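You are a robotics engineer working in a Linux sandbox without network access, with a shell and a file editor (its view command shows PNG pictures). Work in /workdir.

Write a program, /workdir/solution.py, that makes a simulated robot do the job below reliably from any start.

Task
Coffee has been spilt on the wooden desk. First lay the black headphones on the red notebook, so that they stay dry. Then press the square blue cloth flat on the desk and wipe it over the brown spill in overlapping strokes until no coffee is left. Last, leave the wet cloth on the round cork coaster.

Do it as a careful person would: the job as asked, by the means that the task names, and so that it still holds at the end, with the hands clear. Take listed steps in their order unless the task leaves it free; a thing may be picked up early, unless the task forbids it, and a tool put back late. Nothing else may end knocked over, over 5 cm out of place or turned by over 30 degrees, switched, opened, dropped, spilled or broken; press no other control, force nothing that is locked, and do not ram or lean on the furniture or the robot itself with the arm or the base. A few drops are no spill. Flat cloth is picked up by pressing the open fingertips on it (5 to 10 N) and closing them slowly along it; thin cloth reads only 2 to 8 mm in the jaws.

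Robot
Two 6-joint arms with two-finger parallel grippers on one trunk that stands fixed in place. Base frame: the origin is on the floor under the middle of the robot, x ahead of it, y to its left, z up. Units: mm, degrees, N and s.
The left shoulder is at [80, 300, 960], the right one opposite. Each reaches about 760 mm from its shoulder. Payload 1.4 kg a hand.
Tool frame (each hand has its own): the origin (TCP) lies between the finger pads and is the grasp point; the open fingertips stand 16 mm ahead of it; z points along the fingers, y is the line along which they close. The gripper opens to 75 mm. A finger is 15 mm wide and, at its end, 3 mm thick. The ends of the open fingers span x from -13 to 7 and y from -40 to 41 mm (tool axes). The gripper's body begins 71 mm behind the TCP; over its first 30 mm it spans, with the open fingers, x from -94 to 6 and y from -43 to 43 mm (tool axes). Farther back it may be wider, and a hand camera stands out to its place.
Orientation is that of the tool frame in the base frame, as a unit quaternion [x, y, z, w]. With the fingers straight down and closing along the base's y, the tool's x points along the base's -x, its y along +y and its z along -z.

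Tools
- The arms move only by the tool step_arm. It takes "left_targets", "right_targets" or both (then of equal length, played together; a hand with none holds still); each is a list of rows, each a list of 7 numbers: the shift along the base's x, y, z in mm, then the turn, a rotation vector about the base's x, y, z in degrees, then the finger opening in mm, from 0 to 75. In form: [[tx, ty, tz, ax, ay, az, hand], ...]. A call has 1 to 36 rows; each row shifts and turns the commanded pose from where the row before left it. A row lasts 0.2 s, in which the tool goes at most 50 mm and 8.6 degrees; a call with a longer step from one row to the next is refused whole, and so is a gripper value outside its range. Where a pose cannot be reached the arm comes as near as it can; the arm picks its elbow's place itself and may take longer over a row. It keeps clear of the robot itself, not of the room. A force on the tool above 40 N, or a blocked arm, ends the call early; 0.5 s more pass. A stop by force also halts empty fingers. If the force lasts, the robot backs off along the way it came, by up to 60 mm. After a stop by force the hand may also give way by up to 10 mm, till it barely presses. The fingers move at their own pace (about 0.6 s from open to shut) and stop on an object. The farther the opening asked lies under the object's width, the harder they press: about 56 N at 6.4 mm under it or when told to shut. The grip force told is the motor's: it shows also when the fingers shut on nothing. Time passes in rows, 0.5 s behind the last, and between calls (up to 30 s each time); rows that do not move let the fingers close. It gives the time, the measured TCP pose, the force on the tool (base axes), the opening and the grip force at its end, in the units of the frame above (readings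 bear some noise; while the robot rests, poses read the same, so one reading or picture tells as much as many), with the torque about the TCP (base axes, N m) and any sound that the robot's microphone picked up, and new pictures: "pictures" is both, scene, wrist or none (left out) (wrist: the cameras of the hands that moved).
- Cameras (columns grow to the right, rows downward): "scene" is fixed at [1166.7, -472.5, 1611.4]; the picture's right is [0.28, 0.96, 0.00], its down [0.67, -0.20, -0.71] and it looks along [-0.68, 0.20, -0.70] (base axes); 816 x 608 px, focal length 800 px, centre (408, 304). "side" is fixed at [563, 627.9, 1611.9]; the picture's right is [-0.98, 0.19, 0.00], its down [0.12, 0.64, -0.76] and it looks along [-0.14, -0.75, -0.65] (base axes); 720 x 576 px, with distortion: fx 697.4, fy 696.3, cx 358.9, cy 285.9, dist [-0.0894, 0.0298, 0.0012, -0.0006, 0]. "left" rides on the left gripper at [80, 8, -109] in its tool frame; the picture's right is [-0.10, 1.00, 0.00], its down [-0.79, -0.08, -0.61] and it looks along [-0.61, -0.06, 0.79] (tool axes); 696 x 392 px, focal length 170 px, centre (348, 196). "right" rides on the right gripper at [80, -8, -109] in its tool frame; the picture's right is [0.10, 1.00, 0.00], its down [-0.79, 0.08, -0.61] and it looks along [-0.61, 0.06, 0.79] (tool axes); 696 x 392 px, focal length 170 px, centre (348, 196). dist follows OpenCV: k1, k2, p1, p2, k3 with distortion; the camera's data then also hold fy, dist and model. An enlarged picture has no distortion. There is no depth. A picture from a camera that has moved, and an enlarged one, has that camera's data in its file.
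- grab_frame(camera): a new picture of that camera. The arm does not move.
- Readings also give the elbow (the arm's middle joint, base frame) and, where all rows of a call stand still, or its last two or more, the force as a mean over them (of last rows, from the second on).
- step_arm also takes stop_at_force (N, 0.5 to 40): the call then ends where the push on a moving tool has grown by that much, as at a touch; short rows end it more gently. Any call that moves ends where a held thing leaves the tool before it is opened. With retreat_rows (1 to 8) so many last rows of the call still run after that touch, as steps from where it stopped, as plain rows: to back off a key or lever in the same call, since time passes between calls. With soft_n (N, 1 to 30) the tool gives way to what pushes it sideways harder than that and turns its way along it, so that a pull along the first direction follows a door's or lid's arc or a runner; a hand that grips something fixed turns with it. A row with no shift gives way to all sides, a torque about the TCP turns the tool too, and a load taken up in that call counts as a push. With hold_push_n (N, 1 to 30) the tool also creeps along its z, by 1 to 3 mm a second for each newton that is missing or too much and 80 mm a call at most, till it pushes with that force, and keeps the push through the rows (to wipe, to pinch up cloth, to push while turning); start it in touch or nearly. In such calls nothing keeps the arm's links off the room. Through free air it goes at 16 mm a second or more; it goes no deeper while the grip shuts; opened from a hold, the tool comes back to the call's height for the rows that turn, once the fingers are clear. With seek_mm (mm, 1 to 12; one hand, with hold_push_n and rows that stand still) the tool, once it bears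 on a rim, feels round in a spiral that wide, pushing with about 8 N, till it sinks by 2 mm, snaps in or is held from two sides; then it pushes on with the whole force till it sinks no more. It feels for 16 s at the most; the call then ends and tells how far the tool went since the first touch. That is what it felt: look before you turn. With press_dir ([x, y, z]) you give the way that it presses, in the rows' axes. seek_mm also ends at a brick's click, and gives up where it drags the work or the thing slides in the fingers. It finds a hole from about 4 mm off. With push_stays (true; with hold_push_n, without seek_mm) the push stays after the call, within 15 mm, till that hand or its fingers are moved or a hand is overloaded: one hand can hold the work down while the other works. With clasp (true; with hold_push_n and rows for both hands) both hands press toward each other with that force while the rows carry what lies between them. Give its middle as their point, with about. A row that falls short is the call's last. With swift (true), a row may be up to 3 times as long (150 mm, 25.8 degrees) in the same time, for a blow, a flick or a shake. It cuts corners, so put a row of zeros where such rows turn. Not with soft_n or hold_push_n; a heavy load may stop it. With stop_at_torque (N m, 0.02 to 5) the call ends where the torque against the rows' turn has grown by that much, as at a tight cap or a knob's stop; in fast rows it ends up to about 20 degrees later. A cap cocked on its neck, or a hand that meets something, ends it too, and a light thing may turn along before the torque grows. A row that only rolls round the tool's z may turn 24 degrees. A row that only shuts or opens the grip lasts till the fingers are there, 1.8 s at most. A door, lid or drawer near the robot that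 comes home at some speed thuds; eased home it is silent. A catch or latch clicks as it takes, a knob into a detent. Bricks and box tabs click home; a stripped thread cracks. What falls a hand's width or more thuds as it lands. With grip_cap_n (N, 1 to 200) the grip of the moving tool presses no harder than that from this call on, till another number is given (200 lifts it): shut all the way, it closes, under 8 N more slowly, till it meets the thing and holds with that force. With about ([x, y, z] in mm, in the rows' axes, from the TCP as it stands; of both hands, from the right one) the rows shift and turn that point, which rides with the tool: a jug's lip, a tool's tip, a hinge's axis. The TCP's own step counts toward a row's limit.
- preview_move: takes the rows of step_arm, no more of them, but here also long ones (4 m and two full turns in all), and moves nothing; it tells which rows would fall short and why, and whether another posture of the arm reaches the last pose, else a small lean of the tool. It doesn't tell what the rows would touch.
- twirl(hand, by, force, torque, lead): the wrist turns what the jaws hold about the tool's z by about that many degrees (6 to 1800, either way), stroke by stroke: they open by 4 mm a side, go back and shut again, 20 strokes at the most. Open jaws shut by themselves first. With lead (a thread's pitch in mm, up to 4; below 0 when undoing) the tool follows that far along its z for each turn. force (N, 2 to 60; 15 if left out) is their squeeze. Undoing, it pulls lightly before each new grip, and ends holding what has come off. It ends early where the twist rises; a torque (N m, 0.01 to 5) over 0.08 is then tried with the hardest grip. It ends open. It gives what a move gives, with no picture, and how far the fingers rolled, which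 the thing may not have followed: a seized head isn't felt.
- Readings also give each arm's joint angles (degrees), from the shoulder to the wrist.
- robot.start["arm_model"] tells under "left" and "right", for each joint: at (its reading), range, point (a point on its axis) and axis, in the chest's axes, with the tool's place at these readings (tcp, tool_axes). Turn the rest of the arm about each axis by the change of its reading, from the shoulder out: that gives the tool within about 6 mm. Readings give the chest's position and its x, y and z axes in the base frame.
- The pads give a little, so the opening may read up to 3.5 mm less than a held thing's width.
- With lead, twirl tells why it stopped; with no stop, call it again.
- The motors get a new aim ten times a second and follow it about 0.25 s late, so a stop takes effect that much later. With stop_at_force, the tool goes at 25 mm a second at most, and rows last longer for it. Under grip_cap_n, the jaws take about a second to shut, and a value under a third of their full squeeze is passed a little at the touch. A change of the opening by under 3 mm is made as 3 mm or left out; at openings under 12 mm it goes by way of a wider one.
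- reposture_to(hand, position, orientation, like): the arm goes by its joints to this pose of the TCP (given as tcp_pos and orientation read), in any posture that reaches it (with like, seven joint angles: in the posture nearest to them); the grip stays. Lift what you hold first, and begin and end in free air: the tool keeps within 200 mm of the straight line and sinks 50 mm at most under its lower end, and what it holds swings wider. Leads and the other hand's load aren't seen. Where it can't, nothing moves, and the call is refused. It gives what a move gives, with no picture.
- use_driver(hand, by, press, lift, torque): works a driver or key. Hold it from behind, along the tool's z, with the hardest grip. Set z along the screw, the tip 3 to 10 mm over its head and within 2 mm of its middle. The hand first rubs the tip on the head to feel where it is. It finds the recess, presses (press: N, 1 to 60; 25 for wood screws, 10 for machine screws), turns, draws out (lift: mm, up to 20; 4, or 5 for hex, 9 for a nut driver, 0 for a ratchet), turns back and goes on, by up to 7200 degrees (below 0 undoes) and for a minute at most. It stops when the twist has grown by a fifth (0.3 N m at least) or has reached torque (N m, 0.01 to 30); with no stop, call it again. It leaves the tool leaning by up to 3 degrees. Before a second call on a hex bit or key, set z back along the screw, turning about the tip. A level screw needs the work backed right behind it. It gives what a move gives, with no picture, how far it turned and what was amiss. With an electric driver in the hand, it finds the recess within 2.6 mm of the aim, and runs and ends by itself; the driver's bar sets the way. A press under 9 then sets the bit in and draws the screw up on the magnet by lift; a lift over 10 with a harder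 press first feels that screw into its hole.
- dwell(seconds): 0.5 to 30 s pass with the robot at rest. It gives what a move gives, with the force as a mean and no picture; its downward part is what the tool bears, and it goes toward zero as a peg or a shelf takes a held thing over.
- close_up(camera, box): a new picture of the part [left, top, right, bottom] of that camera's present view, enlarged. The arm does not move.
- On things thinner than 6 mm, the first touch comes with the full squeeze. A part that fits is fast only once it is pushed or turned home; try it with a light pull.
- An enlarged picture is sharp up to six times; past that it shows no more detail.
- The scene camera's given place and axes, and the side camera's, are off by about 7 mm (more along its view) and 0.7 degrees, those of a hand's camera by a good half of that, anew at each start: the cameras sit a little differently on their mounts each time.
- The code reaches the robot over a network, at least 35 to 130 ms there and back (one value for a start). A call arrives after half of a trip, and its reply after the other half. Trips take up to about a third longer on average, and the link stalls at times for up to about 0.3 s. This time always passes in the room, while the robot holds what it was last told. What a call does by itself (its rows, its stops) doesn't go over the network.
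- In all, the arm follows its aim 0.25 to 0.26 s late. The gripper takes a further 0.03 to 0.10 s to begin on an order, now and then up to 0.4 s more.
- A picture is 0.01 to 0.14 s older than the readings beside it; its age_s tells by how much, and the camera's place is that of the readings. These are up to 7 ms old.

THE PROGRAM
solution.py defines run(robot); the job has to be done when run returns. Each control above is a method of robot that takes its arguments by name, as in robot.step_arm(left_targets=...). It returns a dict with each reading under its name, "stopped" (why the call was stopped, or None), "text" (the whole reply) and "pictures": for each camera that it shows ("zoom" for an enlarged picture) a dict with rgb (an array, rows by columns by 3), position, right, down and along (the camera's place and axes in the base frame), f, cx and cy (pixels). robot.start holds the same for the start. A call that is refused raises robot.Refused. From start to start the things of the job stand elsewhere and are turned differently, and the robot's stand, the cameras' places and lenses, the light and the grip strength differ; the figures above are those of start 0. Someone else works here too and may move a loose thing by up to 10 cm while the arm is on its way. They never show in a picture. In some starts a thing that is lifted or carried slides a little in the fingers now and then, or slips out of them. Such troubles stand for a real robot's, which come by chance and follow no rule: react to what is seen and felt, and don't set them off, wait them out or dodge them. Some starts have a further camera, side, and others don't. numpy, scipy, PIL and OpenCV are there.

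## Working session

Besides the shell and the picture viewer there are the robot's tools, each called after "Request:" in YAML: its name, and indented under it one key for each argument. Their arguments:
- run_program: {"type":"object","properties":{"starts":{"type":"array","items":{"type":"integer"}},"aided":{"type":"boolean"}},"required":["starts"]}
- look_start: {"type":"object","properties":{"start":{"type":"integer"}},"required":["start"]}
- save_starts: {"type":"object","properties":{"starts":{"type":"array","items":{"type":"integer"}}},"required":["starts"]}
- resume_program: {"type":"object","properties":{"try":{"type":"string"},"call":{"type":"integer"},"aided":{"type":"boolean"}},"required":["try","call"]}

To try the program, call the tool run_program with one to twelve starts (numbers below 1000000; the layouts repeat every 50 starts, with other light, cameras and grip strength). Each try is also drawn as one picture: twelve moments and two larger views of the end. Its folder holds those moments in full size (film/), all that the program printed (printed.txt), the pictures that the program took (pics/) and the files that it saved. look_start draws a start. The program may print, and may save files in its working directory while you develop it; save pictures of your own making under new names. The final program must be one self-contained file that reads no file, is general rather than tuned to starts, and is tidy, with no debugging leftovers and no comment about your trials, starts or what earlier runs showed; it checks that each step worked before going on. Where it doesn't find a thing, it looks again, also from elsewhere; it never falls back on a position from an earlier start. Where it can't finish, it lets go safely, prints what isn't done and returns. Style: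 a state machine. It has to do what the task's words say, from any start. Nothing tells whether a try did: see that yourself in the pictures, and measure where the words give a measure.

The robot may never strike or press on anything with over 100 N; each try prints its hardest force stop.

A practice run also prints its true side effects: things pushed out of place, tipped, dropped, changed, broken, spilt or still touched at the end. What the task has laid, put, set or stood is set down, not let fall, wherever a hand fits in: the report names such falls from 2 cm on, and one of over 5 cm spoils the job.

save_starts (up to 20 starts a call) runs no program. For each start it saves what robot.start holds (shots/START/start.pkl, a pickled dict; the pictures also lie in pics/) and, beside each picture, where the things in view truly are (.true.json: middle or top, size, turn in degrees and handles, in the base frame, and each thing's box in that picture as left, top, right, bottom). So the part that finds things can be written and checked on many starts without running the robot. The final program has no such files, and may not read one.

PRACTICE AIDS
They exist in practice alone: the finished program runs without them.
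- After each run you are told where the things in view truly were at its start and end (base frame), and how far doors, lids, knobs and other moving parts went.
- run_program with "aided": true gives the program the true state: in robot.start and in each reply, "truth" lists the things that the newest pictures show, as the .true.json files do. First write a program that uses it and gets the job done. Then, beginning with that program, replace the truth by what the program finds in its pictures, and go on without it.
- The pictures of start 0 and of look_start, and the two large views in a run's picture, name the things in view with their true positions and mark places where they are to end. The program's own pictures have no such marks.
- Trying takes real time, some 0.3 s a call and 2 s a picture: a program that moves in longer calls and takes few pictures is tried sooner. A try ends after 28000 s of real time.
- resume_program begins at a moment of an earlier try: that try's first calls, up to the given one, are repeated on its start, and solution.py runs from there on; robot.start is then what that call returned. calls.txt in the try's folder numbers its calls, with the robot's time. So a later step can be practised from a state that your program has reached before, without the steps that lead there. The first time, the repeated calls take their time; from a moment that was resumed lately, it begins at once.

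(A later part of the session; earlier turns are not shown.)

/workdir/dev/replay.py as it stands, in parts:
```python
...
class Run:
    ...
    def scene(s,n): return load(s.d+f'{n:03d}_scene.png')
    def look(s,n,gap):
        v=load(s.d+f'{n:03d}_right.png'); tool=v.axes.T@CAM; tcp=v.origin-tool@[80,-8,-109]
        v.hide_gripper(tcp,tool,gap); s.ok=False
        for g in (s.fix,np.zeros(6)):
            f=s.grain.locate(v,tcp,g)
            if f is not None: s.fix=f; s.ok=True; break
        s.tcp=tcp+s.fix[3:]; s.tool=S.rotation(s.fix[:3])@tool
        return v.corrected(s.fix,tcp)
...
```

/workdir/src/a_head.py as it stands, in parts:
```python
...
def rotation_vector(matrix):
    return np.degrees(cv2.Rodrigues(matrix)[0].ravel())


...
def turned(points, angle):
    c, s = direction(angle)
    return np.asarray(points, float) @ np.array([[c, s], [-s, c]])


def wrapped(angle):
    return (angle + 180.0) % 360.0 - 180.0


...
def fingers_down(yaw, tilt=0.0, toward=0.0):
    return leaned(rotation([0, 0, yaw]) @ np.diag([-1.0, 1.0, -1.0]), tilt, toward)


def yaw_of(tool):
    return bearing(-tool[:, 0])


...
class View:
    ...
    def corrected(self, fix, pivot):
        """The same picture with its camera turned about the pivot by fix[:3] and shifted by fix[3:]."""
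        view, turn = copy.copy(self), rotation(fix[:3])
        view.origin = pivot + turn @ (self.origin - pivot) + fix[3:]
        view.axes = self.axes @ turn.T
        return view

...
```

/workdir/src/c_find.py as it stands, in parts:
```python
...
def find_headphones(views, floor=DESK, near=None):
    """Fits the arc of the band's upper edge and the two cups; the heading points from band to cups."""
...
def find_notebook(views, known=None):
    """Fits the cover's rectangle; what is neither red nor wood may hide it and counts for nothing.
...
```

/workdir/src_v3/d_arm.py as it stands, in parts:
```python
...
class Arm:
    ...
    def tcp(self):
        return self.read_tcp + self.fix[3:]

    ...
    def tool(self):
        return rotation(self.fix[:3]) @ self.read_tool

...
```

```bash
cd /workdir && cat src/a_head.py src/b_reg.py src/d_arm.py
```

```text
"""Lay the headphones on the notebook, wipe up the coffee, leave the cloth on the coaster.

All places are in the desk frame: the base frame as the fixed scene camera sees it. Each picture of the
wrist camera is matched to the wood grain in the scene camera's picture, which tells where the hand truly is.
Units are mm, degrees and N.
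"""
import copy
from dataclasses import dataclass

import cv2
import numpy as np
from scipy.optimize import least_squares

DESK = 820.0
UP = np.array([0.0, 0.0, 1.0])
FINGERTIP = 16.0

NOTEBOOK_SIZE = (210.0, 155.0)
NOTEBOOK_TOP = DESK + 13.0
COASTER_RADIUS = 50.0
COASTER_TOP = DESK + 6.0

# The headphones, measured from their middle, with x pointing from the band to the cups.
BAND_CENTRE = np.array([-24.0, 0.0])
BAND_RADIUS = 74.0
BAND_HEIGHT = 34.0
CROWN = BAND_CENTRE - [BAND_RADIUS, 0.0]
CUP_HEIGHT = 60.0
CUPS = ((np.array([42.0, 42.0]), (36.0, 15.0)), (np.array([57.0, -10.0]), (36.0, 15.0)))


# ---------------------------------------------------------------- geometry

def rotation(vector):
    return cv2.Rodrigues(np.radians(np.asarray(vector, float)))[0]


def rotation_vector(matrix):
    return np.degrees(cv2.Rodrigues(matrix)[0].ravel())


def from_quaternion(quaternion):
    x, y, z, w = np.asarray(quaternion, float) / np.linalg.norm(quaternion)
    cross = np.array([[0, -z, y], [z, 0, -x], [-y, x, 0]])
    return np.eye(3) + 2 * w * cross + 2 * cross @ cross


def direction(angle):
    return np.array([np.cos(np.radians(angle)), np.sin(np.radians(angle))])


def bearing(vector):
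    return float(np.degrees(np.arctan2(vector[1], vector[0])))


def turned(points, angle):
    c, s = direction(angle)
    return np.asarray(points, float) @ np.array([[c, s], [-s, c]])


def wrapped(angle):
    return (angle + 180.0) % 360.0 - 180.0


def distance(a, b):
    return float(np.linalg.norm(np.asarray(a, float)[:2] - np.asarray(b, float)[:2]))


def at_height(point, z):
    return np.array([point[0], point[1], z], float)


def leaned(tool, tilt, toward):
    """The tool orientation with the fingertips tilted toward a bearing."""
    c, s = direction(toward)
    return rotation([s * tilt, -c * tilt, 0]) @ tool


def fingers_down(yaw, tilt=0.0, toward=0.0):
    return leaned(rotation([0, 0, yaw]) @ np.diag([-1.0, 1.0, -1.0]), tilt, toward)


def yaw_of(tool):
    return bearing(-tool[:, 0])


class Grid:
    """A raster on the desk: rows run along x, columns along y."""

    def __init__(self, low, high, step):
        self.low, self.step = np.array(low[:2], float), step
        self.x, self.y = np.meshgrid(np.arange(low[0], high[0], step), np.arange(low[1], high[1], step),
                                     indexing="ij")

    @classmethod
    def around(cls, centre, half, step):
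        centre = np.asarray(centre[:2], float)
        return cls(centre - half, centre + half + step / 2, step)

    def points(self, z):
        return np.stack([self.x, self.y, np.full_like(self.x, z)], -1)

    def places(self, mask):
        return np.stack([self.x[mask], self.y[mask]], -1)

    def peak(self, values):
        index = np.unravel_index(np.argmax(values), values.shape)
        return self.low + self.step * np.array(index), float(values[index])

    def distance_from(self, point):
        return np.hypot(self.x - point[0], self.y - point[1])

    def blur(self, values, size):
        return cv2.GaussianBlur(np.asarray(values, np.float32), (0, 0), size / self.step)

    def mean_over(self, values, mask, size):
        return self.blur(values * mask, size) / (self.blur(mask, size) + 1e-4)

    def morph(self, mask, operation, radius):
        size = 2 * int(round(radius / self.step)) + 1
        disc = cv2.getStructuringElement(cv2.MORPH_ELLIPSE, (size, size))
        return cv2.morphologyEx(mask.astype(np.uint8), operation, disc) > 0

    def blobs(self, mask, least_area):
        count, labels, stats, _ = cv2.connectedComponentsWithStats(mask.astype(np.uint8))
        areas = stats[:, cv2.CC_STAT_AREA] * self.step ** 2
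        return [labels == i for i in sorted(range(1, count), key=lambda i: -areas[i]) if areas[i] >= least_area]


WORK_AREA = ((170.0, -790.0), (870.0, 370.0))
FARTHEST_PRESS = 670.0


# ---------------------------------------------------------------- pictures

@dataclass
class Tones:
    """A picture laid on a level plane, as log ratios to the colour of the wood."""
    light: np.ndarray
    red: np.ndarray
    yellow: np.ndarray
    seen: np.ndarray

    @property
    def wood(self):
        return self.seen & (self.light > -0.75) & (np.abs(self.red - self.yellow) < 0.17) & \
            (np.abs(self.red + self.yellow + 0.05) < 0.4)

    @property
    def notebook(self):
        return self.seen & (self.red - self.yellow > 0.3) & (self.red > 0.0) & (self.yellow < -0.1)

    @property
    def cloth(self):
        return self.seen & (self.red < -0.38) & (self.red + self.yellow < -0.85) & (self.light > -1.5)

    @property
    def coffee(self):
        return self.seen & (self.light < -0.5) & (self.red > 0.12) & (self.yellow > -0.05)

    @property
    def black(self):
        """From 0 to 1: how dark and colourless a place is."""
        return self.seen * np.clip((-self.red - self.yellow - 0.08) / 0.35, 0, 1) * \
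            np.clip((-self.light - 0.25) / 0.4, 0, 1) * (self.red < 0.03) * ~self.cloth


class View:
    """One picture with its camera."""

    def __init__(self, picture):
        self.rgb = np.ascontiguousarray(picture["rgb"])
        self.origin = np.array(picture["position"], float)
        self.axes = np.array([picture["right"], picture["down"], picture["along"]], float)
        self.focal = float(picture["f"])
        self.centre = np.array([picture["cx"], picture["cy"]], float)
        self.clear = np.full(self.rgb.shape[:2], 255, np.uint8)
        self.wood_colour = self._wood_colour()

    def _rays(self, stride):
        v, u = np.mgrid[:self.rgb.shape[0]:stride, :self.rgb.shape[1]:stride]
        return np.stack([u - self.centre[0], v - self.centre[1], np.full(u.shape, self.focal)], -1) @ self.axes

    def _wood_colour(self):
        rays = self._rays(4)
        hits = self.origin + rays * ((DESK - self.origin[2]) / np.minimum(rays[..., 2:], -1e-3))
        colour = np.log(self.rgb[::4, ::4] + 4.0)
        red, yellow = colour[..., 0] - colour[..., 1], colour[..., 1] - colour[..., 2]
        warm = (red > 0.05) & (yellow > 0.17) & (yellow > 0.55 * red) & (colour[..., 1] > 3.7)
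        on_desk = warm & np.all((hits[..., :2] > WORK_AREA[0]) & (hits[..., :2] < WORK_AREA[1]), -1)
        for mask in (on_desk, warm):
            if mask.sum() > 50:
                return np.median(colour[mask], 0)
        return np.median(colour.reshape(-1, 3), 0)

    def hide_gripper(self, tcp, tool, opening):
        rays = self._rays(1) @ tool
        self.clear[-rays[..., 0] > 1.45 * rays[..., 2]] = 0
        for side in (-1, 1):
            inner = opening / 2
            finger = np.array([[9, inner - 7, 24], [9, inner + 10, 24], [12, inner + 31, -66], [12, inner - 6, -72],
                               [-45, inner - 7, -60]]) * [1, side, 1]
            outline = cv2.convexHull(self.project(tcp + finger @ tool.T).astype(np.int32))
            cv2.fillConvexPoly(self.clear, outline, 0)
        return self

    def corrected(self, fix, pivot):
        """The same picture with its camera turned about the pivot by fix[:3] and shifted by fix[3:]."""
        view, turn = copy.copy(self), rotation(fix[:3])
        view.origin = pivot + turn @ (self.origin - pivot) + fix[3:]
        view.axes = self.axes @ turn.T
        return view

    def project(self, points):
        local = (np.asarray(points, float) - self.origin) @ self.axes.T
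        pixels = self.centre + self.focal * local[..., :2] / np.maximum(local[..., 2:], 1e-3)
        return np.clip(pixels, -1e4, 1e4).astype(np.float32)

    def tones(self, grid, z=DESK):
        pixels = self.project(grid.points(z)) - 0.5
        colour = cv2.remap(self.rgb, pixels, None, cv2.INTER_LINEAR)
        seen = cv2.remap(self.clear, pixels, None, cv2.INTER_LINEAR) == 255
        ratio = (np.log(colour + 4.0) - self.wood_colour).astype(np.float32)
        return Tones(ratio.mean(2), ratio[..., 0] - ratio[..., 1], ratio[..., 1] - ratio[..., 2], seen)

    def footprint(self, grid):
        """About how many mm of the desk one pixel covers, at each place."""
        offset = grid.points(DESK) - self.origin
        depth = np.maximum(offset @ self.axes[2], 1.0)
        return depth / self.focal * np.sqrt(depth / (self.origin[2] - DESK))


class Grain:
    """The wood grain as the scene camera sees it: the landmark that locates the hand's camera."""
    STEP = 1.5
    PATCH = 16
    SPREAD = np.array([3.0, 3.0, 3.0, 12.0, 12.0, 8.0])

    def __init__(self, view):
        self.view = view

    @staticmethod
    def _pattern(view, grid):
        tones = view.tones(grid)
        usable = grid.blur(tones.wood, 1.5) > 0.7
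        usable = grid.morph(usable & (view.footprint(grid) < 5.0), cv2.MORPH_ERODE, 3.0)
        detail = grid.mean_over(tones.light, usable, 1.2) - grid.mean_over(tones.light, usable, 4.5)
        contrast = np.sqrt(grid.mean_over(detail ** 2, usable, 7.5) + 0.008 ** 2)
        return (detail / contrast * usable).astype(np.float32), usable

    def _matches(self, view, grid, known, search):
        """Places in the view, where they lie in the landmark, and how sharp each match is along x and y."""
        (reference, known), (pattern, usable), half = known, self._pattern(view, grid), self.PATCH
        cells = range(search + half, len(pattern) - search - half, 12)
        found = []
        for i in cells:
            for j in cells:
                if not known[i, j] or usable[i - half:i + half, j - half:j + half].mean() < 0.75:
                    continue
                wide = half + search
                fit = cv2.matchTemplate(reference[i - wide:i + wide, j - wide:j + wide],
                                        pattern[i - half:i + half, j - half:j + half], cv2.TM_CCOEFF_NORMED)
                _, best, _, (v, u) = cv2.minMaxLoc(fit)
                if best > 0.35 and 0 < u < 2 * search and 0 < v < 2 * search:
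                    before, after = np.array([fit[u - 1, v], fit[u, v - 1]]), np.array([fit[u + 1, v], fit[u, v + 1]])
                    sharpness = 2 * best - before - after + 1e-6
                    shift = np.array([u, v]) - search + (after - before) / (2 * sharpness)
                    place = np.array([grid.x[i, j], grid.y[i, j]])
                    found.append([place, place + shift * grid.step, np.sqrt(np.clip(sharpness / 0.1, 0.02, 1))])
        return np.array(found).reshape(-1, 3, 2).transpose(1, 0, 2)

    def locate(self, view, pivot, fix):
        """The turn about the pivot and the shift that put the view on the landmark, or None."""
        grid = Grid.around(view.origin + 60 * view.axes[2], 270.0, self.STEP)
        known, chance = self._pattern(self.view, grid), np.random.default_rng(0)
        for search, tolerance in ((28, 4.0), (8, 2.0)):
            guess = view.corrected(fix, pivot)
            seen, true, weight = self._matches(guess, grid, known, search)
            if len(seen) < 12:
                return None
            rays = (np.c_[seen, np.full(len(seen), DESK)] - guess.origin) @ rotation(fix[:3])

            def misses(other):
                origin, aimed = view.corrected(other, pivot).origin, rays @ rotation(other[:3]).T
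                return (origin + aimed * (DESK - origin[2]) / aimed[:, 2:])[:, :2] - true

            miss = misses(fix)
            slope = np.stack([misses(fix + step) - miss for step in np.eye(6)], -1)
            prior, steps = np.diag(4 / self.SPREAD ** 2), []
            for _ in range(300):
                some = chance.choice(len(seen), 4, replace=False)
                part = slope[some].reshape(-1, 6)
                steps.append(-np.linalg.solve(part.T @ part + prior, part.T @ miss[some].ravel() + prior @ fix))
            step = max(steps, key=lambda s: (np.linalg.norm(miss + slope @ s, axis=1) < tolerance).sum())
            fix = least_squares(lambda other: np.r_[(misses(other) * weight).ravel(), other / (2 * self.SPREAD)],
                                fix + step, loss="cauchy").x
        agree = np.linalg.norm(misses(fix), axis=1) < 2.5
        self.support = (int(agree.sum()), len(agree))  # DEBUG
        if agree.sum() < 15 or agree.mean() < 0.45 or np.any(np.abs(fix) > 4 * self.SPREAD):
            return None
        return fix


# ---------------------------------------------------------------- the arm

class Blocked(Exception):
    """A move did not get where it should."""


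class Chain:
    """The arm's joints, to tell beforehand which poses lie well within reach."""
    ELBOW, LEAST_BEND, MARGIN = 2, 40.0, 7.0

    def __init__(self, start, hand):
        model, chest = start["arm_model"][hand], np.array(start["chest axes"]).T
        real = [i for i, axis in enumerate(model["axis"]) if np.linalg.norm(axis) > 0]
        self.rest = np.array(model["at"])[real]
        self.limits = np.array(model["range"])[real] + [self.MARGIN, -self.MARGIN]
        self.limits[self.ELBOW, 0] = self.LEAST_BEND
        self.points = np.array(model["point"])[real] @ chest.T + start["chest position"]
        self.axes = np.array(model["axis"])[real] @ chest.T
        self.axes /= np.linalg.norm(self.axes, axis=1, keepdims=True)
        self.tcp = chest @ model["tcp"] + start["chest position"]
        left, _, right = np.linalg.svd(chest @ np.array(model["tool_axes"]).T)
        self.tool = left @ right
        self.shoulder = self.points[0, :2]

    def _forward(self, joints):
        turn, shift, points, axes = np.eye(3), np.zeros(3), [], []
        for point, axis, angle in zip(self.points, self.axes, joints - self.rest):
            points.append(turn @ point + shift)
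            axes.append(turn @ axis)
            own = rotation(axis * angle)
            turn, shift = turn @ own, shift + turn @ (point - own @ point)
        return turn @ self.tcp + shift, turn @ self.tool, np.array(points), np.array(axes)

    def reaches(self, position, tool):
        joints = self.rest.copy()
        for _ in range(40):
            tcp, now, points, axes = self._forward(joints)
            error = np.r_[position - tcp, 200 * np.radians(rotation_vector(tool @ now.T))]
            if np.linalg.norm(error) < 1.0:
                return True
            slope = np.vstack([np.cross(axes, tcp - points).T, 200 * axes.T])
            step = np.degrees(np.linalg.solve(slope.T @ slope + 100 * np.eye(6), slope.T @ error))
            moved = np.clip(joints + step * min(1.0, 25 / np.abs(step).max()), *self.limits.T)
            if np.abs(moved - joints).max() < 0.02:
                break
            joints = moved
        return False


class Arm:
    """One arm, moved in the desk frame; fix is the turn and shift from its readings to that frame."""
    PRESS = {"press_dir": [0, 0, -1]}

    def __init__(self, robot, hand):
        self.robot, self.hand = robot, hand
        self.chain = Chain(robot.start, hand)
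        self.reply = robot.start
        self.fix = np.zeros(6)
        self.opening = 75.0

    @property
    def read_tcp(self):
        return np.array(self.reply[f"{self.hand}_tcp_pos"], float)

    @property
    def read_tool(self):
        return from_quaternion(self.reply[f"{self.hand}_orientation"])

    @property
    def gap(self):
        return float(self.reply[f"{self.hand}_finger_gap"])

    @property
    def tcp(self):
        return self.read_tcp + self.fix[3:]

    @property
    def tool(self):
        return rotation(self.fix[:3]) @ self.read_tool

    @property
    def fell_short(self):
        return "out of reach" in self.reply["text"]

    def outward(self, place):
        return bearing(np.asarray(place[:2]) - self.chain.shoulder)

    def reaches(self, position, tool):
        return self.chain.reaches(position - self.fix[3:], rotation(-self.fix[:3]) @ tool)

    def least_tilt(self, places, yaw, toward, least=0):
        """The least tilt of the fingers with which all the places are reached, or None."""
        return next((tilt for tilt in range(least, 55, 3)
                     if all(self.reaches(place, fingers_down(yaw, tilt, toward)) for place in places)), None)

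    def eased(self, position, tool):
        """The orientation with the fingers tilted outward as far as reaching the position needs."""
        leaning = (leaned(tool, tilt, self.outward(position)) for tilt in range(0, 55, 3))
        return next((lean for lean in leaning if self.reaches(position, lean)), tool)

    def rows(self, shift=(0, 0, 0), turn=(0, 0, 0), opening=None, pace=35.0, count=1):
        """Even rows for a shift and a turn, while the opening goes evenly to the one given."""
        count = max(count, int(np.ceil(max(np.linalg.norm(shift) / pace, np.linalg.norm(turn) / 7.0))))
        openings = np.linspace(self.opening, self.opening if opening is None else opening, count + 1)[1:]
        self.opening = float(openings[-1])
        return [[float(v) for v in (*np.divide(shift, count), *np.divide(turn, count), width)] for width in openings]

    def play(self, rows, **options):
        """Runs the rows; False if something stopped them."""
        for first in range(0, len(rows), 36):
            self.reply = self.robot.step_arm(**{f"{self.hand}_targets": rows[first:first + 36]}, pictures="none",
                                             **options)
            if self.reply["stopped"]:
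                return False
            if self.fell_short:
                break
        return True

    def move(self, position, tool=None, within=15.0, **options):
        """A straight move through free air, repeated till the soft arm is there; False if it was stopped."""
        tool = self.tool if tool is None else tool
        shape = {name: options.pop(name) for name in ("opening", "pace") if name in options}
        for _ in range(4):
            if not self.play(self.rows(position - self.tcp, rotation_vector(tool @ self.tool.T), **shape), **options):
                return False
            miss = np.linalg.norm(position - self.tcp) + np.linalg.norm(rotation_vector(tool @ self.tool.T))
            if miss < within:
                return True
        if miss > within + 15:
            raise Blocked("the arm fell short of its aim")
        return True

    def go(self, position, tool=None, **options):
        if not self.move(np.asarray(position, float), tool, **options):
            raise Blocked(self.reply["stopped"])

    def rise(self, height, **options):
        """Draws the fingers back along themselves till they are at this height."""
        along = self.tool[:, 2]
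        if self.tcp[2] < height - 10:
            position = self.tcp + along * (height - self.tcp[2]) / min(along[2], -0.7)
            self.go(position, self.eased(position, self.tool), within=25.0, **options)

    def travel(self, position, tool, **options):
        """Goes over everything on the desk; a wide turn of the wrist is made close to the robot."""
        if distance(position, self.tcp) > 110:
            self.rise(DESK + 115)
        yaws = [yaw_of(matrix) for matrix in (self.tool, tool)]
        if abs(yaws[0] - yaws[1]) > 100:
            between = at_height(self.chain.shoulder + 400 * direction(self.outward((position + self.tcp) / 2)),
                                DESK + 150)
            self.go(between, self.eased(between, fingers_down(np.mean(yaws))), within=40.0)
        self.go(position, self.eased(position, tool), **options)

    def set_fingers(self, opening, count, squeeze=200, **options):
        return self.play(self.rows(opening=opening, count=count), grip_cap_n=squeeze, **options)
```

```bash
cd /workdir && cat src/c_find.py; cat dev/replay.py dev/r4608.py
```

```text
# ---------------------------------------------------------------- finding things

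@dataclass
class Found:
    centre: np.ndarray
    heading: float = 0.0
    score: float = 0.0
    points: np.ndarray = None


def balanced(plus, minus):
    plus, minus = np.asarray(plus, np.float32), np.asarray(minus, np.float32)
    return plus / plus.sum() - minus / minus.sum()


def best_fit(grid, maps, shape, headings, half):
    """Slide and turn a shape over maps of evidence; shape(x, y) gives one array of weights for each map."""
    patch = Grid.around((0, 0), grid.step * np.ceil(half / grid.step), grid.step)
    fits = []
    for heading in headings:
        local = turned(np.stack([patch.x, patch.y], -1), -heading)
        scores = sum(cv2.filter2D(np.asarray(evidence, np.float32), -1, weights, borderType=cv2.BORDER_CONSTANT)
                     for evidence, weights in zip(maps, shape(local[..., 0], local[..., 1])))
        centre, score = grid.peak(scores)
        fits.append(Found(centre, float(wrapped(heading)), score))
    return max(fits, key=lambda fit: fit.score)


def search(evidence, shape, half, headings, near=None, within=150.0):
    """A coarse fit over the desk or round a place, then a fine one; evidence(grid) gives the maps."""
    grid = Grid(*WORK_AREA, 4.0) if near is None else Grid.around(near, within + half, 4.0)
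    rough = best_fit(grid, evidence(grid), shape, headings, half)
    grid = Grid.around(rough.centre, half + 20, 1.5)
    return best_fit(grid, evidence(grid), shape, rough.heading + np.arange(-12, 13, 2.0), half)


def averaged(values, weights):
    return sum(v * w for v, w in zip(values, weights)) / np.maximum(sum(weights), 1e-6)


def find_headphones(views, floor=DESK, near=None):
    """Fits the arc of the band's upper edge and the two cups; the heading points from band to cups."""
    def evidence(grid):
        layers = [[view.tones(grid, floor + height) for view in views] for height in (BAND_HEIGHT, CUP_HEIGHT)]
        return [averaged([t.black - 0.3 for t in layer], [1.0 * t.seen for t in layer]) for layer in layers]

    def shape(x, y):
        off = np.abs(np.hypot(x - BAND_CENTRE[0], y - BAND_CENTRE[1]) - BAND_RADIUS)
        arc, beyond = x < -8, (x > 14) & (x < 45) & (y < -50)
        band = balanced(arc & (off < 4), arc & (off > 9) & (off < 20) | beyond & (off < 6))
        cups = sum((((x - c[0]) / a) ** 2 + ((y - c[1]) / b) ** 2 < 1) for c, (a, b) in CUPS)
        return 0.7 * band, 0.3 * balanced(cups, (np.hypot(x + 45, y) < 25) | (np.hypot(x - 50, y + 85) < 20))

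    found = search(evidence, shape, 125.0, range(0, 360, 10), near)
    return found if found.score > 0.42 else None


def find_notebook(views, known=None):
    """Fits the cover's rectangle; what is neither red nor wood may hide it and counts for nothing.

    A partly hidden cover also fits crosswise, so a known heading is kept unless another fits clearly better.
    """
    def evidence(grid):
        layer = [view.tones(grid, NOTEBOOK_TOP) for view in views]
        return [averaged([1.0 * t.notebook - t.wood for t in layer], [1.0 * (t.notebook | t.wood) for t in layer])]

    def shape(x, y):
        outside = np.maximum(np.abs(x) - NOTEBOOK_SIZE[0] / 2, np.abs(y) - NOTEBOOK_SIZE[1] / 2)
        cover = np.clip(0.5 - outside / 2, 0, 1) * (1 + 2 * (outside > -20))
        return [balanced(cover, np.clip(0.5 + outside / 2, 0, 1) * (outside < 25)) * 0.5]

    found = search(evidence, shape, 165.0, range(0, 180, 10), known.centre if known else None)
    if known:
        unturned = search(evidence, shape, 165.0, [known.heading], known.centre)
        found = unturned if unturned.score > found.score - 0.12 else found
    length, width = NOTEBOOK_SIZE
    corners = np.array([[1, 1], [1, -1], [-1, -1], [-1, 1]]) * [length / 2, width / 2]
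    found.points = found.centre + turned(corners, found.heading)
    return found if found.score > 0.3 else None


def find_cloth(views, z=DESK + 3):
    """The largest patch of the cloth's steel blue; other blue things are of a deeper or a greener hue."""
    grid = Grid(*WORK_AREA, 3.0)
    layer = [view.tones(grid, z) for view in views]
    votes = sum(1.0 * t.cloth - t.wood for t in layer)
    hue = averaged([t.yellow - t.red for t in layer], [1.0 * t.cloth for t in layer])
    blue = grid.morph(grid.morph(votes > 0, cv2.MORPH_CLOSE, 6), cv2.MORPH_OPEN, 12)
    for blob in grid.blobs(blue, 3000):
        points = grid.places(blob)
        if -0.18 < np.median(hue[blob & (votes > 0)]) < 0.15 and points.mean(0)[0] < FARTHEST_PRESS:
            return Found(points.mean(0), score=len(points) * grid.step ** 2, points=points)
    return None


def find_spill(views):
    """The largest brown patch within reach that has wood round it."""
    grid = Grid(*WORK_AREA, 2.0)
    layer = [view.tones(grid) for view in views]
    wood = np.any([t.wood for t in layer], 0)
    brown = sum(1.0 * t.coffee - 0.5 * t.wood for t in layer) > 0
    brown = grid.morph(grid.morph(grid.blur(brown, 2) > 0.5, cv2.MORPH_CLOSE, 6), cv2.MORPH_OPEN, 4)
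    for blob in grid.blobs(brown & (grid.x < FARTHEST_PRESS), 600):
        rim = grid.morph(blob, cv2.MORPH_DILATE, 16) & ~grid.morph(blob, cv2.MORPH_DILATE, 6)
        if wood[rim].mean() > 0.6 and grid.morph(blob, cv2.MORPH_ERODE, 10).any():
            points = grid.places(blob)
            return Found(points.mean(0), score=len(points) * grid.step ** 2, points=points)
    return None


def speckle(view, grid):
    """How grainy each wood-coloured place is in all directions, against the rest; wood varies only across."""
    tones = view.tones(grid, COASTER_TOP)
    usable = grid.morph(grid.blur(tones.wood, 2.5) > 0.55, cv2.MORPH_ERODE, 5) & tones.seen
    usable &= view.footprint(grid) < 3.0
    if usable.sum() * grid.step ** 2 < 5000:
        return np.zeros_like(tones.light), np.zeros_like(tones.light)
    gx, gy = np.gradient(grid.blur(tones.light, 0.9) - grid.blur(tones.light, 3.0))
    xx, xy, yy = (grid.mean_over(v, usable, 3.0) for v in (gx * gx, gx * gy, gy * gy))
    least = 0.5 * np.log(np.maximum((xx + yy) / 2 - np.hypot((xx - yy) / 2, xy), 1e-8))
    return np.clip(least - np.median(least[usable]), -0.5, 1.5), usable / view.footprint(grid) ** 2


def find_coaster(views):
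    """The speckled disc with plain wood round it; where it is hidden, it counts for nothing."""
    fine, grid = Grid(*WORK_AREA, 1.0), Grid(*WORK_AREA, 2.0)
    values, weights = zip(*(speckle(view, fine) for view in views))
    grainy, known = averaged(values, weights)[::2, ::2], (sum(weights) > 0)[::2, ::2]
    radius = Grid.around((0, 0), 76.0, 2.0).distance_from((0, 0))

    def total(values, area):
        return cv2.filter2D(np.float32(values * known), -1, np.float32(area), borderType=cv2.BORDER_CONSTANT)

    def mean(area):
        return total(grainy, area) / np.maximum(total(1.0, area), 0.6 * area.sum())

    ring = (radius > COASTER_RADIUS + 4) & (radius < 76)
    rough, score = grid.peak(mean(radius < COASTER_RADIUS) - np.maximum(mean(ring), 0))
    fit = np.where(grid.distance_from(rough) < 40, total(grainy - 0.6, radius < COASTER_RADIUS + 6), -np.inf)
    return Found(grid.peak(fit)[0], score=score) if score > 0.7 else None


def find_traces(views, spill):
    """Coffee left where the spill was wiped: places both yellower and darker than the wood about them.

    The score is the share of the spill's place that was seen.
    """
    grid = Grid.around(spill.centre, 170.0, 1.5)
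    stains, weights = [], []
    for view in views:
        tones = view.tones(grid)
        desk = tones.wood | (tones.seen & (tones.yellow > 0) & (tones.red > -0.05))
        desk = grid.morph(grid.morph(desk, cv2.MORPH_CLOSE, 3), cv2.MORPH_ERODE, 6) & (view.footprint(grid) < 3.0)
        yellow, light = (grid.blur(v, 1.5) - grid.mean_over(v, desk & tones.wood, 18)
                         for v in (tones.yellow, tones.light))
        stains.append(np.clip(np.minimum(yellow / 0.08, -light / 0.18), 0, 3))
        weights.append(1.0 * desk)
    offset = np.abs(np.stack([grid.x, grid.y], -1) - spill.centre)
    extent = np.abs(spill.points - spill.centre).max(0)
    wiped = np.linalg.norm(offset / (extent + [30, 60]), axis=-1) < 1
    patches = grid.blobs(wiped & (averaged(stains, weights) > 1), 11)
    seen = (sum(weights) > 0)[np.linalg.norm(offset / extent, axis=-1) < 1].mean()
    return Found(spill.centre, score=seen, points=grid.places(np.any(patches, 0)) if patches else None)
import sys,glob,json,cv2,numpy as np
sys.path.insert(0,'/workdir'); import solution as S
CAM=np.array([[0.10,1.00,0.00],[-0.79,0.08,-0.61],[-0.61,0.06,0.79]]); u,_,v=np.linalg.svd(CAM); CAM=u@v
def load(p):
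    d=json.load(open(p[:-4]+'.json')); d['rgb']=cv2.imread(p)[...,::-1]; return S.View(d)
class Run:
    def __init__(s,name):
        s.d=f'/workdir/runs/{name}/pics/'; s.R=sorted(glob.glob(s.d+'*_right.png'))[1:]; s.Sc=sorted(glob.glob(s.d+'*_scene.png'))[1:]
        s.grain=S.Grain(load(s.Sc[0])); s.fix=np.zeros(6)
    def scene(s,n): return load(s.d+f'{n:03d}_scene.png')
    def look(s,n,gap):
        v=load(s.d+f'{n:03d}_right.png'); tool=v.axes.T@CAM; tcp=v.origin-tool@[80,-8,-109]
        v.hide_gripper(tcp,tool,gap); s.ok=False
        for g in (s.fix,np.zeros(6)):
            f=s.grain.locate(v,tcp,g)
            if f is not None: s.fix=f; s.ok=True; break
        s.tcp=tcp+s.fix[3:]; s.tool=S.rotation(s.fix[:3])@tool
        return v.corrected(s.fix,tcp)
def sh(f): return f and f"{f.centre.round().astype(int).tolist()} h={f.heading:.0f} s={f.score:.2f}"
from replay import *
r=Run('031_start4608'); V=[r.grain.view,r.look(6,75)]; nb=S.find_notebook(V); print('survey',r.ok,r.fix.round(1),sh(nb),sh(S.find_headphones(V,826)))
for n,gap in ((9,58),(11,58)):
    v=r.look(n,gap); print(n,r.ok,r.fix.round(1),r.tcp.round(),sh(S.find_headphones([v],820)))
for n,gap in ((23,9),(35,45),(103,75),(110,45),(114,75),(120,45)):
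    V=[r.look(n,gap),r.scene(n+1)]; nb=S.find_notebook(V,nb) or nb
    print(n,r.ok,r.fix.round(1),r.tcp.round(),'nb',sh(nb),'| hp wrist',sh(S.find_headphones(V[:1],833,nb.centre)),'| both',sh(S.find_headphones(V,833,nb.centre)))
ims=[cv2.resize(cv2.imread(r.d+f),(640,400)) for f in ('023_right.png','035_right.png','103_right.png','024_scene.png','036_scene.png','104_scene.png')]
cv2.imwrite('/workdir/out/a.png',(255*(np.vstack([np.hstack(ims[:3]),np.hstack(ims[3:])])/255.)**.7).astype('u1'))
```

```bash
cd /workdir && cat dev/held.py; cat dev/fin.py; cat dev/sig.py; ls runs/031_start4608; head -c 1500 runs/031_start4608/calls.txt; ls runs/031_start4608/pics | head -50; nproc
```

```text
import re,glob,sys,ast,numpy as np
R=[]
for f in sorted(sum((glob.glob(f'/workdir/runs/{p}_*/log.txt') for p in sys.argv[1:]),[])):
    T=open(f).read()
    if '[3.0]' not in T or 'held_offset' not in T: continue
    pre=T[:T.index('[3.0]')]
    n=np.array(ast.literal_eval(re.findall(r'TRUE notebook (\[.*?\])',pre)[-1]))
    p=np.array(ast.literal_eval(re.findall(r'TRUE headphones (\[.*?\])',pre)[-1]))
    ho=np.array(ast.literal_eval(re.findall(r'held_offset (\[.*?\])',pre)[-1]))
    yaw=float(re.findall(r'\] yaw=(\S+) lean',pre)[-1])
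    R.append((yaw,*ho,*((p-n)[:2]+ho)))
A=np.array(R)
for name,m in (('side+',A[:,0]>0),('side-',A[:,0]<0)):
    B=A[m]; print(name,len(B))
    print(' est y ',B[:,2].round().astype(int).tolist()); print(' true y',B[:,4].round().astype(int).tolist())
    print(' est x ',B[:,1].round().astype(int).tolist()); print(' true x',B[:,3].round().astype(int).tolist())
for g in (0,.3,.5,.7,1): e=A[:,3:5]-g*A[:,1:3]; print(g,'rms',np.sqrt((e**2).mean(0)).round(1),'max',np.abs(e).max(0).round())
import sys,glob,json,os,cv2,numpy as np
sys.path.insert(0,'/workdir'); import solution as S
def load(p):
    d=json.load(open(p[:-4]+'.json')); d['rgb']=cv2.imread(p)[...,::-1]; return S.View(d)
def lay(v,g):
    im=cv2.remap(v.rgb,v.project(g.points(820.))-.5,None,cv2.INTER_CUBIC)[::-1,::-1,::-1].astype('f')
    return np.clip((im/np.median(im,(0,1))-1)*260+150,0,255).astype('u1')
cols=[]
for run in sorted(glob.glob(f'/workdir/runs/{sys.argv[1]}_*')):
    R=sorted(glob.glob(run+'/pics/*_right.png')); Sc=sorted(glob.glob(run+'/pics/*_scene.png'))
    sp=S.find_spill([load(Sc[1])]) or S.find_spill([load(R[2])]) or S.find_spill([load(R[1])]); c=sp.centre
    g=S.Grid((c[0]-95,c[1]-110),(c[0]+95,c[1]+110),.6)
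    a=[lay(load(p),g) for p in (R[1],R[-1])]
    a=np.vstack(a).copy(); cv2.putText(a,os.path.basename(run),(3,16),0,.55,(0,0,255),2); cols.append(a)
cols+=[cols[0]*0]*(-len(cols)%5)
cv2.imwrite('/workdir/out/a.png',np.vstack([np.hstack([c[:632,:366] for c in cols[i:i+5]]) for i in range(0,len(cols),5)]))
im=cv2.imread('/workdir/out/a.png'); cv2.imwrite('/workdir/out/a.png',cv2.resize(im,None,fx=.7,fy=.7,interpolation=cv2.INTER_AREA))
import sys,glob,re
for run in sorted(glob.glob(f'/workdir/runs/{sys.argv[1]}_*')):
    L=[l.split() for l in open(run+'/calls.txt') if l.strip()]
    s=''.join('g' if l[3].startswith('grab') else 's' for l in L)
    print(run.split('_start')[1].rjust(6),re.sub(r's+',lambda m:str(len(m[0])),s).replace('gg','G').replace('g','.'))
calls.txt
film
film.png
pics
printed.txt
solution.py
1 0.8 s step_arm
2 2.8 s step_arm
3 3.8 s step_arm
4 3.9 s grab_frame
5 5.7 s step_arm
6 5.8 s grab_frame
7 10.4 s step_arm
8 10.5 s grab_frame
9 12.5 s step_arm
10 12.6 s grab_frame
11 15.7 s step_arm
12 16.7 s step_arm
13 20.2 s step_arm
14 22.6 s step_arm
15 23.9 s step_arm
16 24.9 s step_arm
17 29.3 s step_arm
18 30.3 s step_arm
19 30.4 s grab_frame
20 30.6 s grab_frame
21 33.5 s step_arm
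22 36.5 s step_arm
23 37.4 s step_arm
24 38.5 s step_arm
25 39.5 s step_arm
26 40.5 s step_arm
27 42.2 s step_arm
28 44.0 s step_arm
29 44.1 s grab_frame
30 44.3 s grab_frame
31 47.9 s step_arm
32 48.1 s grab_frame
33 48.3 s grab_frame
34 49.9 s step_arm
35 50.0 s grab_frame
36 51.7 s step_arm
37 54.3 s step_arm
38 59.7 s step_arm
39 63.7 s step_arm
40 63.8 s grab_frame
41 67.7 s step_arm
42 71.1 s step_arm
43 74.7 s step_arm
44 77.9 s step_arm
45 81.3 s step_arm
46 84.7 s step_arm
47 88.1 s step_arm
48 91.7 s step_arm
49 95.3 s step_arm
50 101.5 s step_arm
51 102.5 s step_arm
52 104.3 s step_arm
53 106.5 s step_arm
54 109.1 s step_arm
55 109.2 s grab_frame
56 109.4 s grab_frame
57 112.5 s step_arm
58 112.6 s grab_frame
59 112.8 s grab_frame
60 114.5 s step_arm
61 114.5 s grab_frame
62 116.3 s step_arm
63 118.1 s step_arm
64 122.5 s step_arm
65 125.1 s step_arm
66 126.2 s step_arm
67 131.2 s step_arm
68 131.3 s grab_frame
69 131.5 s grab_frame
70 134.8 s step_arm
71 134.9 s grab_frame
72 135.1 s grab_frame
73 138.4 s step_arm
74 140.4 s step_arm
75 142.4 s step_arm
76 144.4 s step_arm
77000_left.json
000_left.png
000_right.json
000_right.png
000_scene.json
000_scene.png
000_side.json
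000_side.png
004_scene.json
004_scene.png
006_right.json
006_right.png
009_right.json
009_right.png
011_right.json
011_right.png
023_right.json
023_right.png
024_scene.json
024_scene.png
035_right.json
035_right.png
036_scene.json
036_scene.png
038_right.json
038_right.png
039_scene.json
039_scene.png
041_right.json
041_right.png
048_right.json
048_right.png
070_right.json
070_right.png
071_scene.json
071_scene.png
073_right.json
073_right.png
074_scene.json
074_scene.png
076_right.json
076_right.png
085_right.json
085_right.png
086_scene.json
086_scene.png
088_right.json
088_right.png
089_scene.json
089_scene.png
2
```

```bash
cd /workdir && ls runs | tail -60; cat runs/031_start4608/printed.txt; cat src/z_debug.py
```

```text
023_start7035
023_start8038
023_start9002
024_start35
024_start7035
024_start85
025_start135
025_start35
025_start53
025_start7035
025_start82
025_start85
026_start1103
026_start1209
026_start1314
026_start1419
026_start1524
026_start1628
026_start1732
026_start1837
026_start185
026_start1941
026_start2046
026_start2150
027_start1524
028_start1524
029_start10
029_start1524
029_start29
029_start5
029_start53
029_start7035
030_start2224
030_start2301
030_start2404
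030_start2505
030_start2610
030_start2717
030_start2823
030_start2929
030_start3035
030_start3139
030_start3244
030_start3348
031_start4100
031_start4202
031_start4303
031_start4406
031_start4507
031_start4608
031_start4709
031_start4811
031_start4912
031_start5013
031_start5114
031_start5215
032_start4303
032_start4608
032_start5013
032_start5114
Giving up: the step 'grasp_headphones' keeps failing.
Not done: the headphones are not on the notebook.


# ---- development logging
import json as _json, time as _time, traceback as _tb
_LOG = []
def _log(*a):
    _LOG.append(' '.join(str(x) for x in a))
def _f(v): return np.round(np.asarray(v, float), 1).tolist()
class _Robot:
    def __init__(s, r):
        s._r = r; s.start = r.start; s.Refused = r.Refused; s.n = 0; s.job = None; s.seen = {}; s.other = {}; s.meta = {}
    def __getattr__(s, name):
        def call(**k):
            s.n += 1
            rep = getattr(s._r, name)(**k)
            if name == 'step_arm':
                h = 'right' if 'right_targets' in k else 'left'; rows = np.array(k[h + '_targets'])
                a = s.job.arm; R = rotation(a.fix[:3]) @ from_quaternion(rep[h + '_orientation'])
                opt = {x: y for x, y in k.items() if x in ('hold_push_n', 'stop_at_force')}
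                _log(f"  {s.n:3d} t={rep['time']} n={len(rows)} d={np.round(rows[:, :3].sum(0)).astype(int).tolist()} o={rows[-1, 6]:.0f} -> {np.round(np.array(rep[h + '_tcp_pos']) + a.fix[3:]).astype(int).tolist()} yaw={bearing(-R[:, 0]):.0f} lean={_f(np.degrees(R[:2, 2]))} F={np.round(rep[h + '_ft_force']).astype(int).tolist()} gap={rep[h + '_finger_gap']}", list(opt.values()) or '', ('STOP ' + str(rep['stopped'])) if rep['stopped'] else '')
                extra = [l for l in rep['text'].split('\n') if l and not l.startswith(('stops so far', 'left_', 'right_', 'chest', 'time', 'right joints allow', 'left joints allow'))]
                if extra: _log('      TEXT', ' | '.join(extra)[:400])
            else:
                s.meta[s.n] = dict(gap=s.job.arm.gap, tcp=_f(s.job.arm.read_tcp))
                _log(f"  {s.n:3d} {name} {list(k.values())}")
            t = rep.get('truth')
            if isinstance(t, dict): t = t.get('things', t)
            for x in t or []:
                if x['name'] in ('headphones', 'notebook', 'cleaning cloth', 'coaster'):
                    d = f"{x['centre']} yaw={x.get('yaw')} tilt={x.get('tilt')} z={x.get('foot_top_z', x.get('top_z'))} open={x.get('lies_open')}".replace(' yaw=None tilt=None', '').replace(' open=None', '')
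                    if s.seen.get(x['name']) != d: _log('      TRUE', x['name'], d)
                    s.seen[x['name']] = d
                elif 'centre' in x:
                    known = s.other.setdefault(x['name'], [])
                    if not any(np.linalg.norm(np.subtract(x['centre'], c)) < 4 for c in known):
                        if known and s.n > 12: _log('      OTHER', x['name'], x['centre'], 'nearest', min(known, key=lambda c: np.linalg.norm(np.subtract(x['centre'], c))))
                        known.append(x['centre'])
            return rep
        return call
def _wrap(owner, name, show):
    old = getattr(owner, name) if isinstance(owner, type) else owner[name]
    def new(*a, **k):
        r = old(*a, **k); t = show(r, *a, **k)
        if t: _log('     ', t)
        return r
    new.__name__ = name
    if isinstance(owner, type): setattr(owner, name, new)
    else: owner[name] = new
for _n in ('find_headphones', 'find_notebook', 'find_cloth', 'find_spill', 'find_coaster'):
    _wrap(globals(), _n, lambda r, *a, _n=_n, **k: f"{_n}: " + (f"{_f(r.centre)} h={r.heading:.0f} s={r.score:.2f}" if r else 'None'))
def _showfix(r, g, *a):
    _R.meta[_R.n]['fix'] = None if r is None else _f(r)
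    return f"fix {None if r is None else _f(r)} {getattr(g, 'support', None)}"
_wrap(Grain, 'locate', _showfix)
_wrap(globals(), 'find_traces', lambda r, *a: f'traces seen={r.score:.2f} ' + ('None' if r.points is None else f"{len(r.points)} cells {_f(r.points.min(0))}..{_f(r.points.max(0))}"))
_wrap(Job, 'held_offset', lambda r, *a: f'held_offset {_f(r)}')
_STATES = []
def _state(name):
    old = getattr(Job, name)
    def new(self):
        _log('STATE', name); _STATES.append(name); return old(self)
    new.__name__ = name; setattr(Job, name, new)
for _n in ('survey', 'recover', 'grasp_headphones', 'lay_headphones', 'check_headphones', 'take_cloth_to_wipe', 'wipe', 'check_desk', 'put_cloth_away', 'coil_cloth', 'check_all'):
    _state(_n)
def run(robot):
    global _R
    _R = r = _Robot(robot); r.job = job = Job(r)
    try:
        job.run()
        if job.spill is not None:
            v = job.grain.view; uv = v.project(np.array([[x, y, 820.] for x in (job.spill.centre[0] - 130, job.spill.centre[0] + 330) for y in (min(job.coaster.centre[1] - 90, job.notebook.centre[1] - 140), job.spill.centre[1] + 200)]))
            b = np.r_[np.maximum(uv.min(0), 0), np.minimum(uv.max(0), v.rgb.shape[1::-1])]
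            robot.close_up(camera='scene', box=[int(x) for x in b])
    except Exception:
        _log(_tb.format_exc()); print(_tb.format_exc()[-600:])
    open('log.txt', 'w').write('\n'.join(_LOG) + '\n'); _json.dump(r.meta, open('meta.json', 'w'))
    print(' '.join(s[:9] for s in _STATES))
```

```bash
cd /workdir/dev && cat > lastcheck.py <<'EOF'
import sys,os,re
from replay import *
def pairs(r):
    R=[int(os.path.basename(p)[:3]) for p in r.R]; Sc={int(os.path.basename(p)[:3]) for p in r.Sc}
    return [n for n in R if n+1 in Sc]
for run in sorted(sum((glob.glob(f'/workdir/runs/{p}_*') for p in sys.argv[1:]),[])):
    name=os.path.basename(run); r=Run(name)
    first=int(os.path.basename(r.R[0])[:3]); V=[r.grain.view,r.look(first,75)]; nb=S.find_notebook(V)
    if nb is None: print(name,'no notebook at survey'); continue
    n=pairs(r)[-1] if '4608' not in name else 103
    V=[r.look(n,75),r.scene(n+1)]; nb=S.find_notebook(V,nb) or nb
    out=[]
    for views in (V[:1],V):
        f=S.find_headphones(views,833,nb.centre)
        out.append('None' if not f else f"{(f.centre-nb.centre).round().astype(int).tolist()} h={f.heading:.0f} s={f.score:.2f}")
    print(name.ljust(14),r.ok,'wrist',out[0].ljust(28),'both',out[1],flush=True)
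EOF
python lastcheck.py 030 031 026
```

```text
026_start1103  True wrist [6, 0] h=-18 s=0.48          both [7, -4] h=-36 s=0.61
026_start1209  True wrist None                         both [15, 16] h=-18 s=0.65
026_start1314  True wrist [10, -14] h=-20 s=0.43       both [12, -14] h=-32 s=0.60
026_start1419  True wrist None                         both [-2, -6] h=26 s=0.73
026_start1524  True wrist None                         both [8, 2] h=-30 s=0.69
026_start1628  True wrist [-2, -6] h=-60 s=0.43        both [10, 7] h=-26 s=0.68
026_start1732  True wrist None                         both [-4, 8] h=24 s=0.71
026_start1837  True wrist None                         both [0, 12] h=-18 s=0.65
026_start185   True wrist [4, -20] h=-30 s=0.55        both [8, -14] h=-20 s=0.70
026_start1941  True wrist [2, 8] h=-10 s=0.46          both [4, 10] h=-14 s=0.57
026_start2046  True wrist None                         both [3, -13] h=-30 s=0.59
026_start2150  True wrist [4, -12] h=-34 s=0.44        both [6, -8] h=-26 s=0.67
030_start2224  True wrist [2, 2] h=-12 s=0.46          both [3, 3] h=-14 s=0.67
030_start2301  True wrist [-14, 6] h=12 s=0.49         both [-10, 10] h=8 s=0.61
030_start2404  True wrist [2, 3] h=-26 s=0.49          both [0, 2] h=-26 s=0.61
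030_start2505  True wrist [6, -1] h=-30 s=0.52         both [6, -2] h=-34 s=0.66
030_start2610  True wrist [4, 12] h=-12 s=0.47         both [-4, 10] h=-14 s=0.59
030_start2717  True wrist [-8, 9] h=-14 s=0.44         both [-5, 10] h=-18 s=0.73
030_start2823  True wrist [2, 11] h=-18 s=0.48         both [4, 12] h=-22 s=0.62
030_start2929  True wrist None                         both [-2, 0] h=-30 s=0.51
030_start3035  True wrist [6, 6] h=26 s=0.48           both [8, 0] h=22 s=0.62
030_start3139  True wrist None                         both [-6, 4] h=-24 s=0.73
030_start3244  True wrist None                         both [-6, 4] h=-14 s=0.73
030_start3348  True wrist None                         both [-12, -2] h=8 s=0.73
031_start4100  True wrist [-2, 16] h=-6 s=0.48         both [-1, 12] h=-16 s=0.59
031_start4202  True wrist None                         both [2, -1] h=18 s=0.64
031_start4303  True wrist [10, 2] h=-28 s=0.43         both [14, 4] h=-28 s=0.59
031_start4406  True wrist None                         both [-8, 2] h=6 s=0.66
031_start4507  True wrist None                         both [0, 4] h=-36 s=0.59
031_start4608  True wrist [3, 31] h=-12 s=0.55         both None
031_start4709  True wrist None                         both [-2, -2] h=12 s=0.62
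031_start4811  True wrist None                         both [-13, 8] h=-10 s=0.63
031_start4912  True wrist [-6, 7] h=20 s=0.51          both [-4, 8] h=16 s=0.78
031_start5013  True wrist None                         both [-12, -6] h=-24 s=0.68
031_start5114  True wrist [-6, -6] h=14 s=0.45         both [-1, 0] h=10 s=0.56
031_start5215  True wrist None                         both [-2, 12] h=-24 s=0.67
```

```bash
cd /workdir/dev && cat > heldcmp.py <<'EOF'
import sys,os,re
from replay import *
def pairs(r):
    R=[int(os.path.basename(p)[:3]) for p in r.R]; Sc={int(os.path.basename(p)[:3]) for p in r.Sc}
    return [n for n in R if n+1 in Sc]
for run in sorted(sum((glob.glob(f'/workdir/runs/{p}_*') for p in sys.argv[1:]),[])):
    name=os.path.basename(run); r=Run(name)
    R=[int(os.path.basename(p)[:3]) for p in r.R]; n=pairs(r)[0]
    for m in R:
        if m<n: r.look(m,75 if m==R[0] else 58)
    V=[r.look(n,9),r.scene(n+1)]
    yaw=S.yaw_of(r.tool); side=90 if yaw>0 else -90; heading=yaw-side
    expected=r.tcp[:2]-S.turned(S.CROWN,heading)
    level=np.r_[S.rotation_vector(S.fingers_down(yaw)@r.tool.T),0,0,S.DESK+29-r.tcp[2]]
    out=[]
    for views in (V[:1],V[1:],V):
        f=S.find_headphones([v.corrected(level,r.tcp) for v in views],820,expected)
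        out.append(('None' if not f else f"{(f.centre-expected).round().astype(int).tolist()} dh={S.wrapped(f.heading-heading):.0f} s={f.score:.2f}").ljust(26))
    print(name.ljust(14),n,r.ok,str(side).rjust(3),'wrist',out[0],'scene',out[1],'both',out[2],flush=True)
EOF
python heldcmp.py 030 031
```

```text
030_start2224  24 True  90 wrist None                       scene [-4, 17] dh=5 s=0.57       both [-4, 16] dh=1 s=0.58      
030_start2301  27 True  90 wrist None                       scene [8, 12] dh=4 s=0.45        both None                      
030_start2404  22 True -90 wrist None                       scene [10, 92] dh=156 s=0.44     both [-1, -22] dh=-10 s=0.45   
030_start2505  26 True -90 wrist None                       scene [0, -22] dh=-14 s=0.52     both [-1, -22] dh=-14 s=0.59   
030_start2610  23 True  90 wrist None                       scene [2, 7] dh=5 s=0.49         both [4, 8] dh=5 s=0.48        
030_start2717  26 True  90 wrist None                       scene [4, 20] dh=2 s=0.62        both [2, 16] dh=4 s=0.63       
030_start2823  24 True  90 wrist None                       scene [-109, -7] dh=84 s=0.45    both [6, 3] dh=0 s=0.50        
030_start2929  25 True -90 wrist [-4, -12] dh=-4 s=0.44     scene [-62, -5] dh=-178 s=0.42   both [3, -8] dh=-6 s=0.43      
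030_start3035  23 True  90 wrist None                       scene None                       both None                      
030_start3139  21 True  90 wrist None                       scene [4, 4] dh=-1 s=0.56        both [4, 5] dh=3 s=0.65        
030_start3244  23 True  90 wrist [2, -5] dh=-7 s=0.42       scene [4, -3] dh=-5 s=0.53       both [2, -4] dh=-5 s=0.57      
030_start3348  30 True  90 wrist None                       scene [10, 18] dh=6 s=0.54       both [10, 8] dh=0 s=0.46       
031_start4100  29 True  90 wrist None                       scene [4, 1] dh=0 s=0.46         both [2, 3] dh=0 s=0.49        
031_start4202  26 True  90 wrist None                       scene [4, 4] dh=-3 s=0.47        both [2, 5] dh=3 s=0.50        
031_start4303  22 True -90 wrist None                       scene None                       both None                      
031_start4406  22 True  90 wrist None                       scene [-2, 14] dh=6 s=0.57       both [-2, 14] dh=6 s=0.59      
031_start4507  25 True -90 wrist [0, -10] dh=-5 s=0.45      scene [-126, 134] dh=177 s=0.45  both [2, -10] dh=-9 s=0.47     
031_start4608  23 True  90 wrist None                       scene None                       both None                      
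031_start4709  22 True  90 wrist None                       scene [-154, 185] dh=-151 s=0.45 both [-2, 26] dh=11 s=0.49     
031_start4811  22 True  90 wrist None                       scene [-122, -49] dh=75 s=0.49   both [0, 16] dh=13 s=0.50      
031_start4912  21 True  90 wrist None                       scene [2, 10] dh=6 s=0.63        both [2, 12] dh=8 s=0.53       
031_start5013  28 True -90 wrist None                       scene [70, 68] dh=-10 s=0.43     both None                      
031_start5114  21 True  90 wrist None                       scene [-142, -9] dh=52 s=0.52    both None                      
031_start5215  26 True  90 wrist None                       scene [2, 11] dh=3 s=0.48        both [2, 10] dh=3 s=0.51       
```

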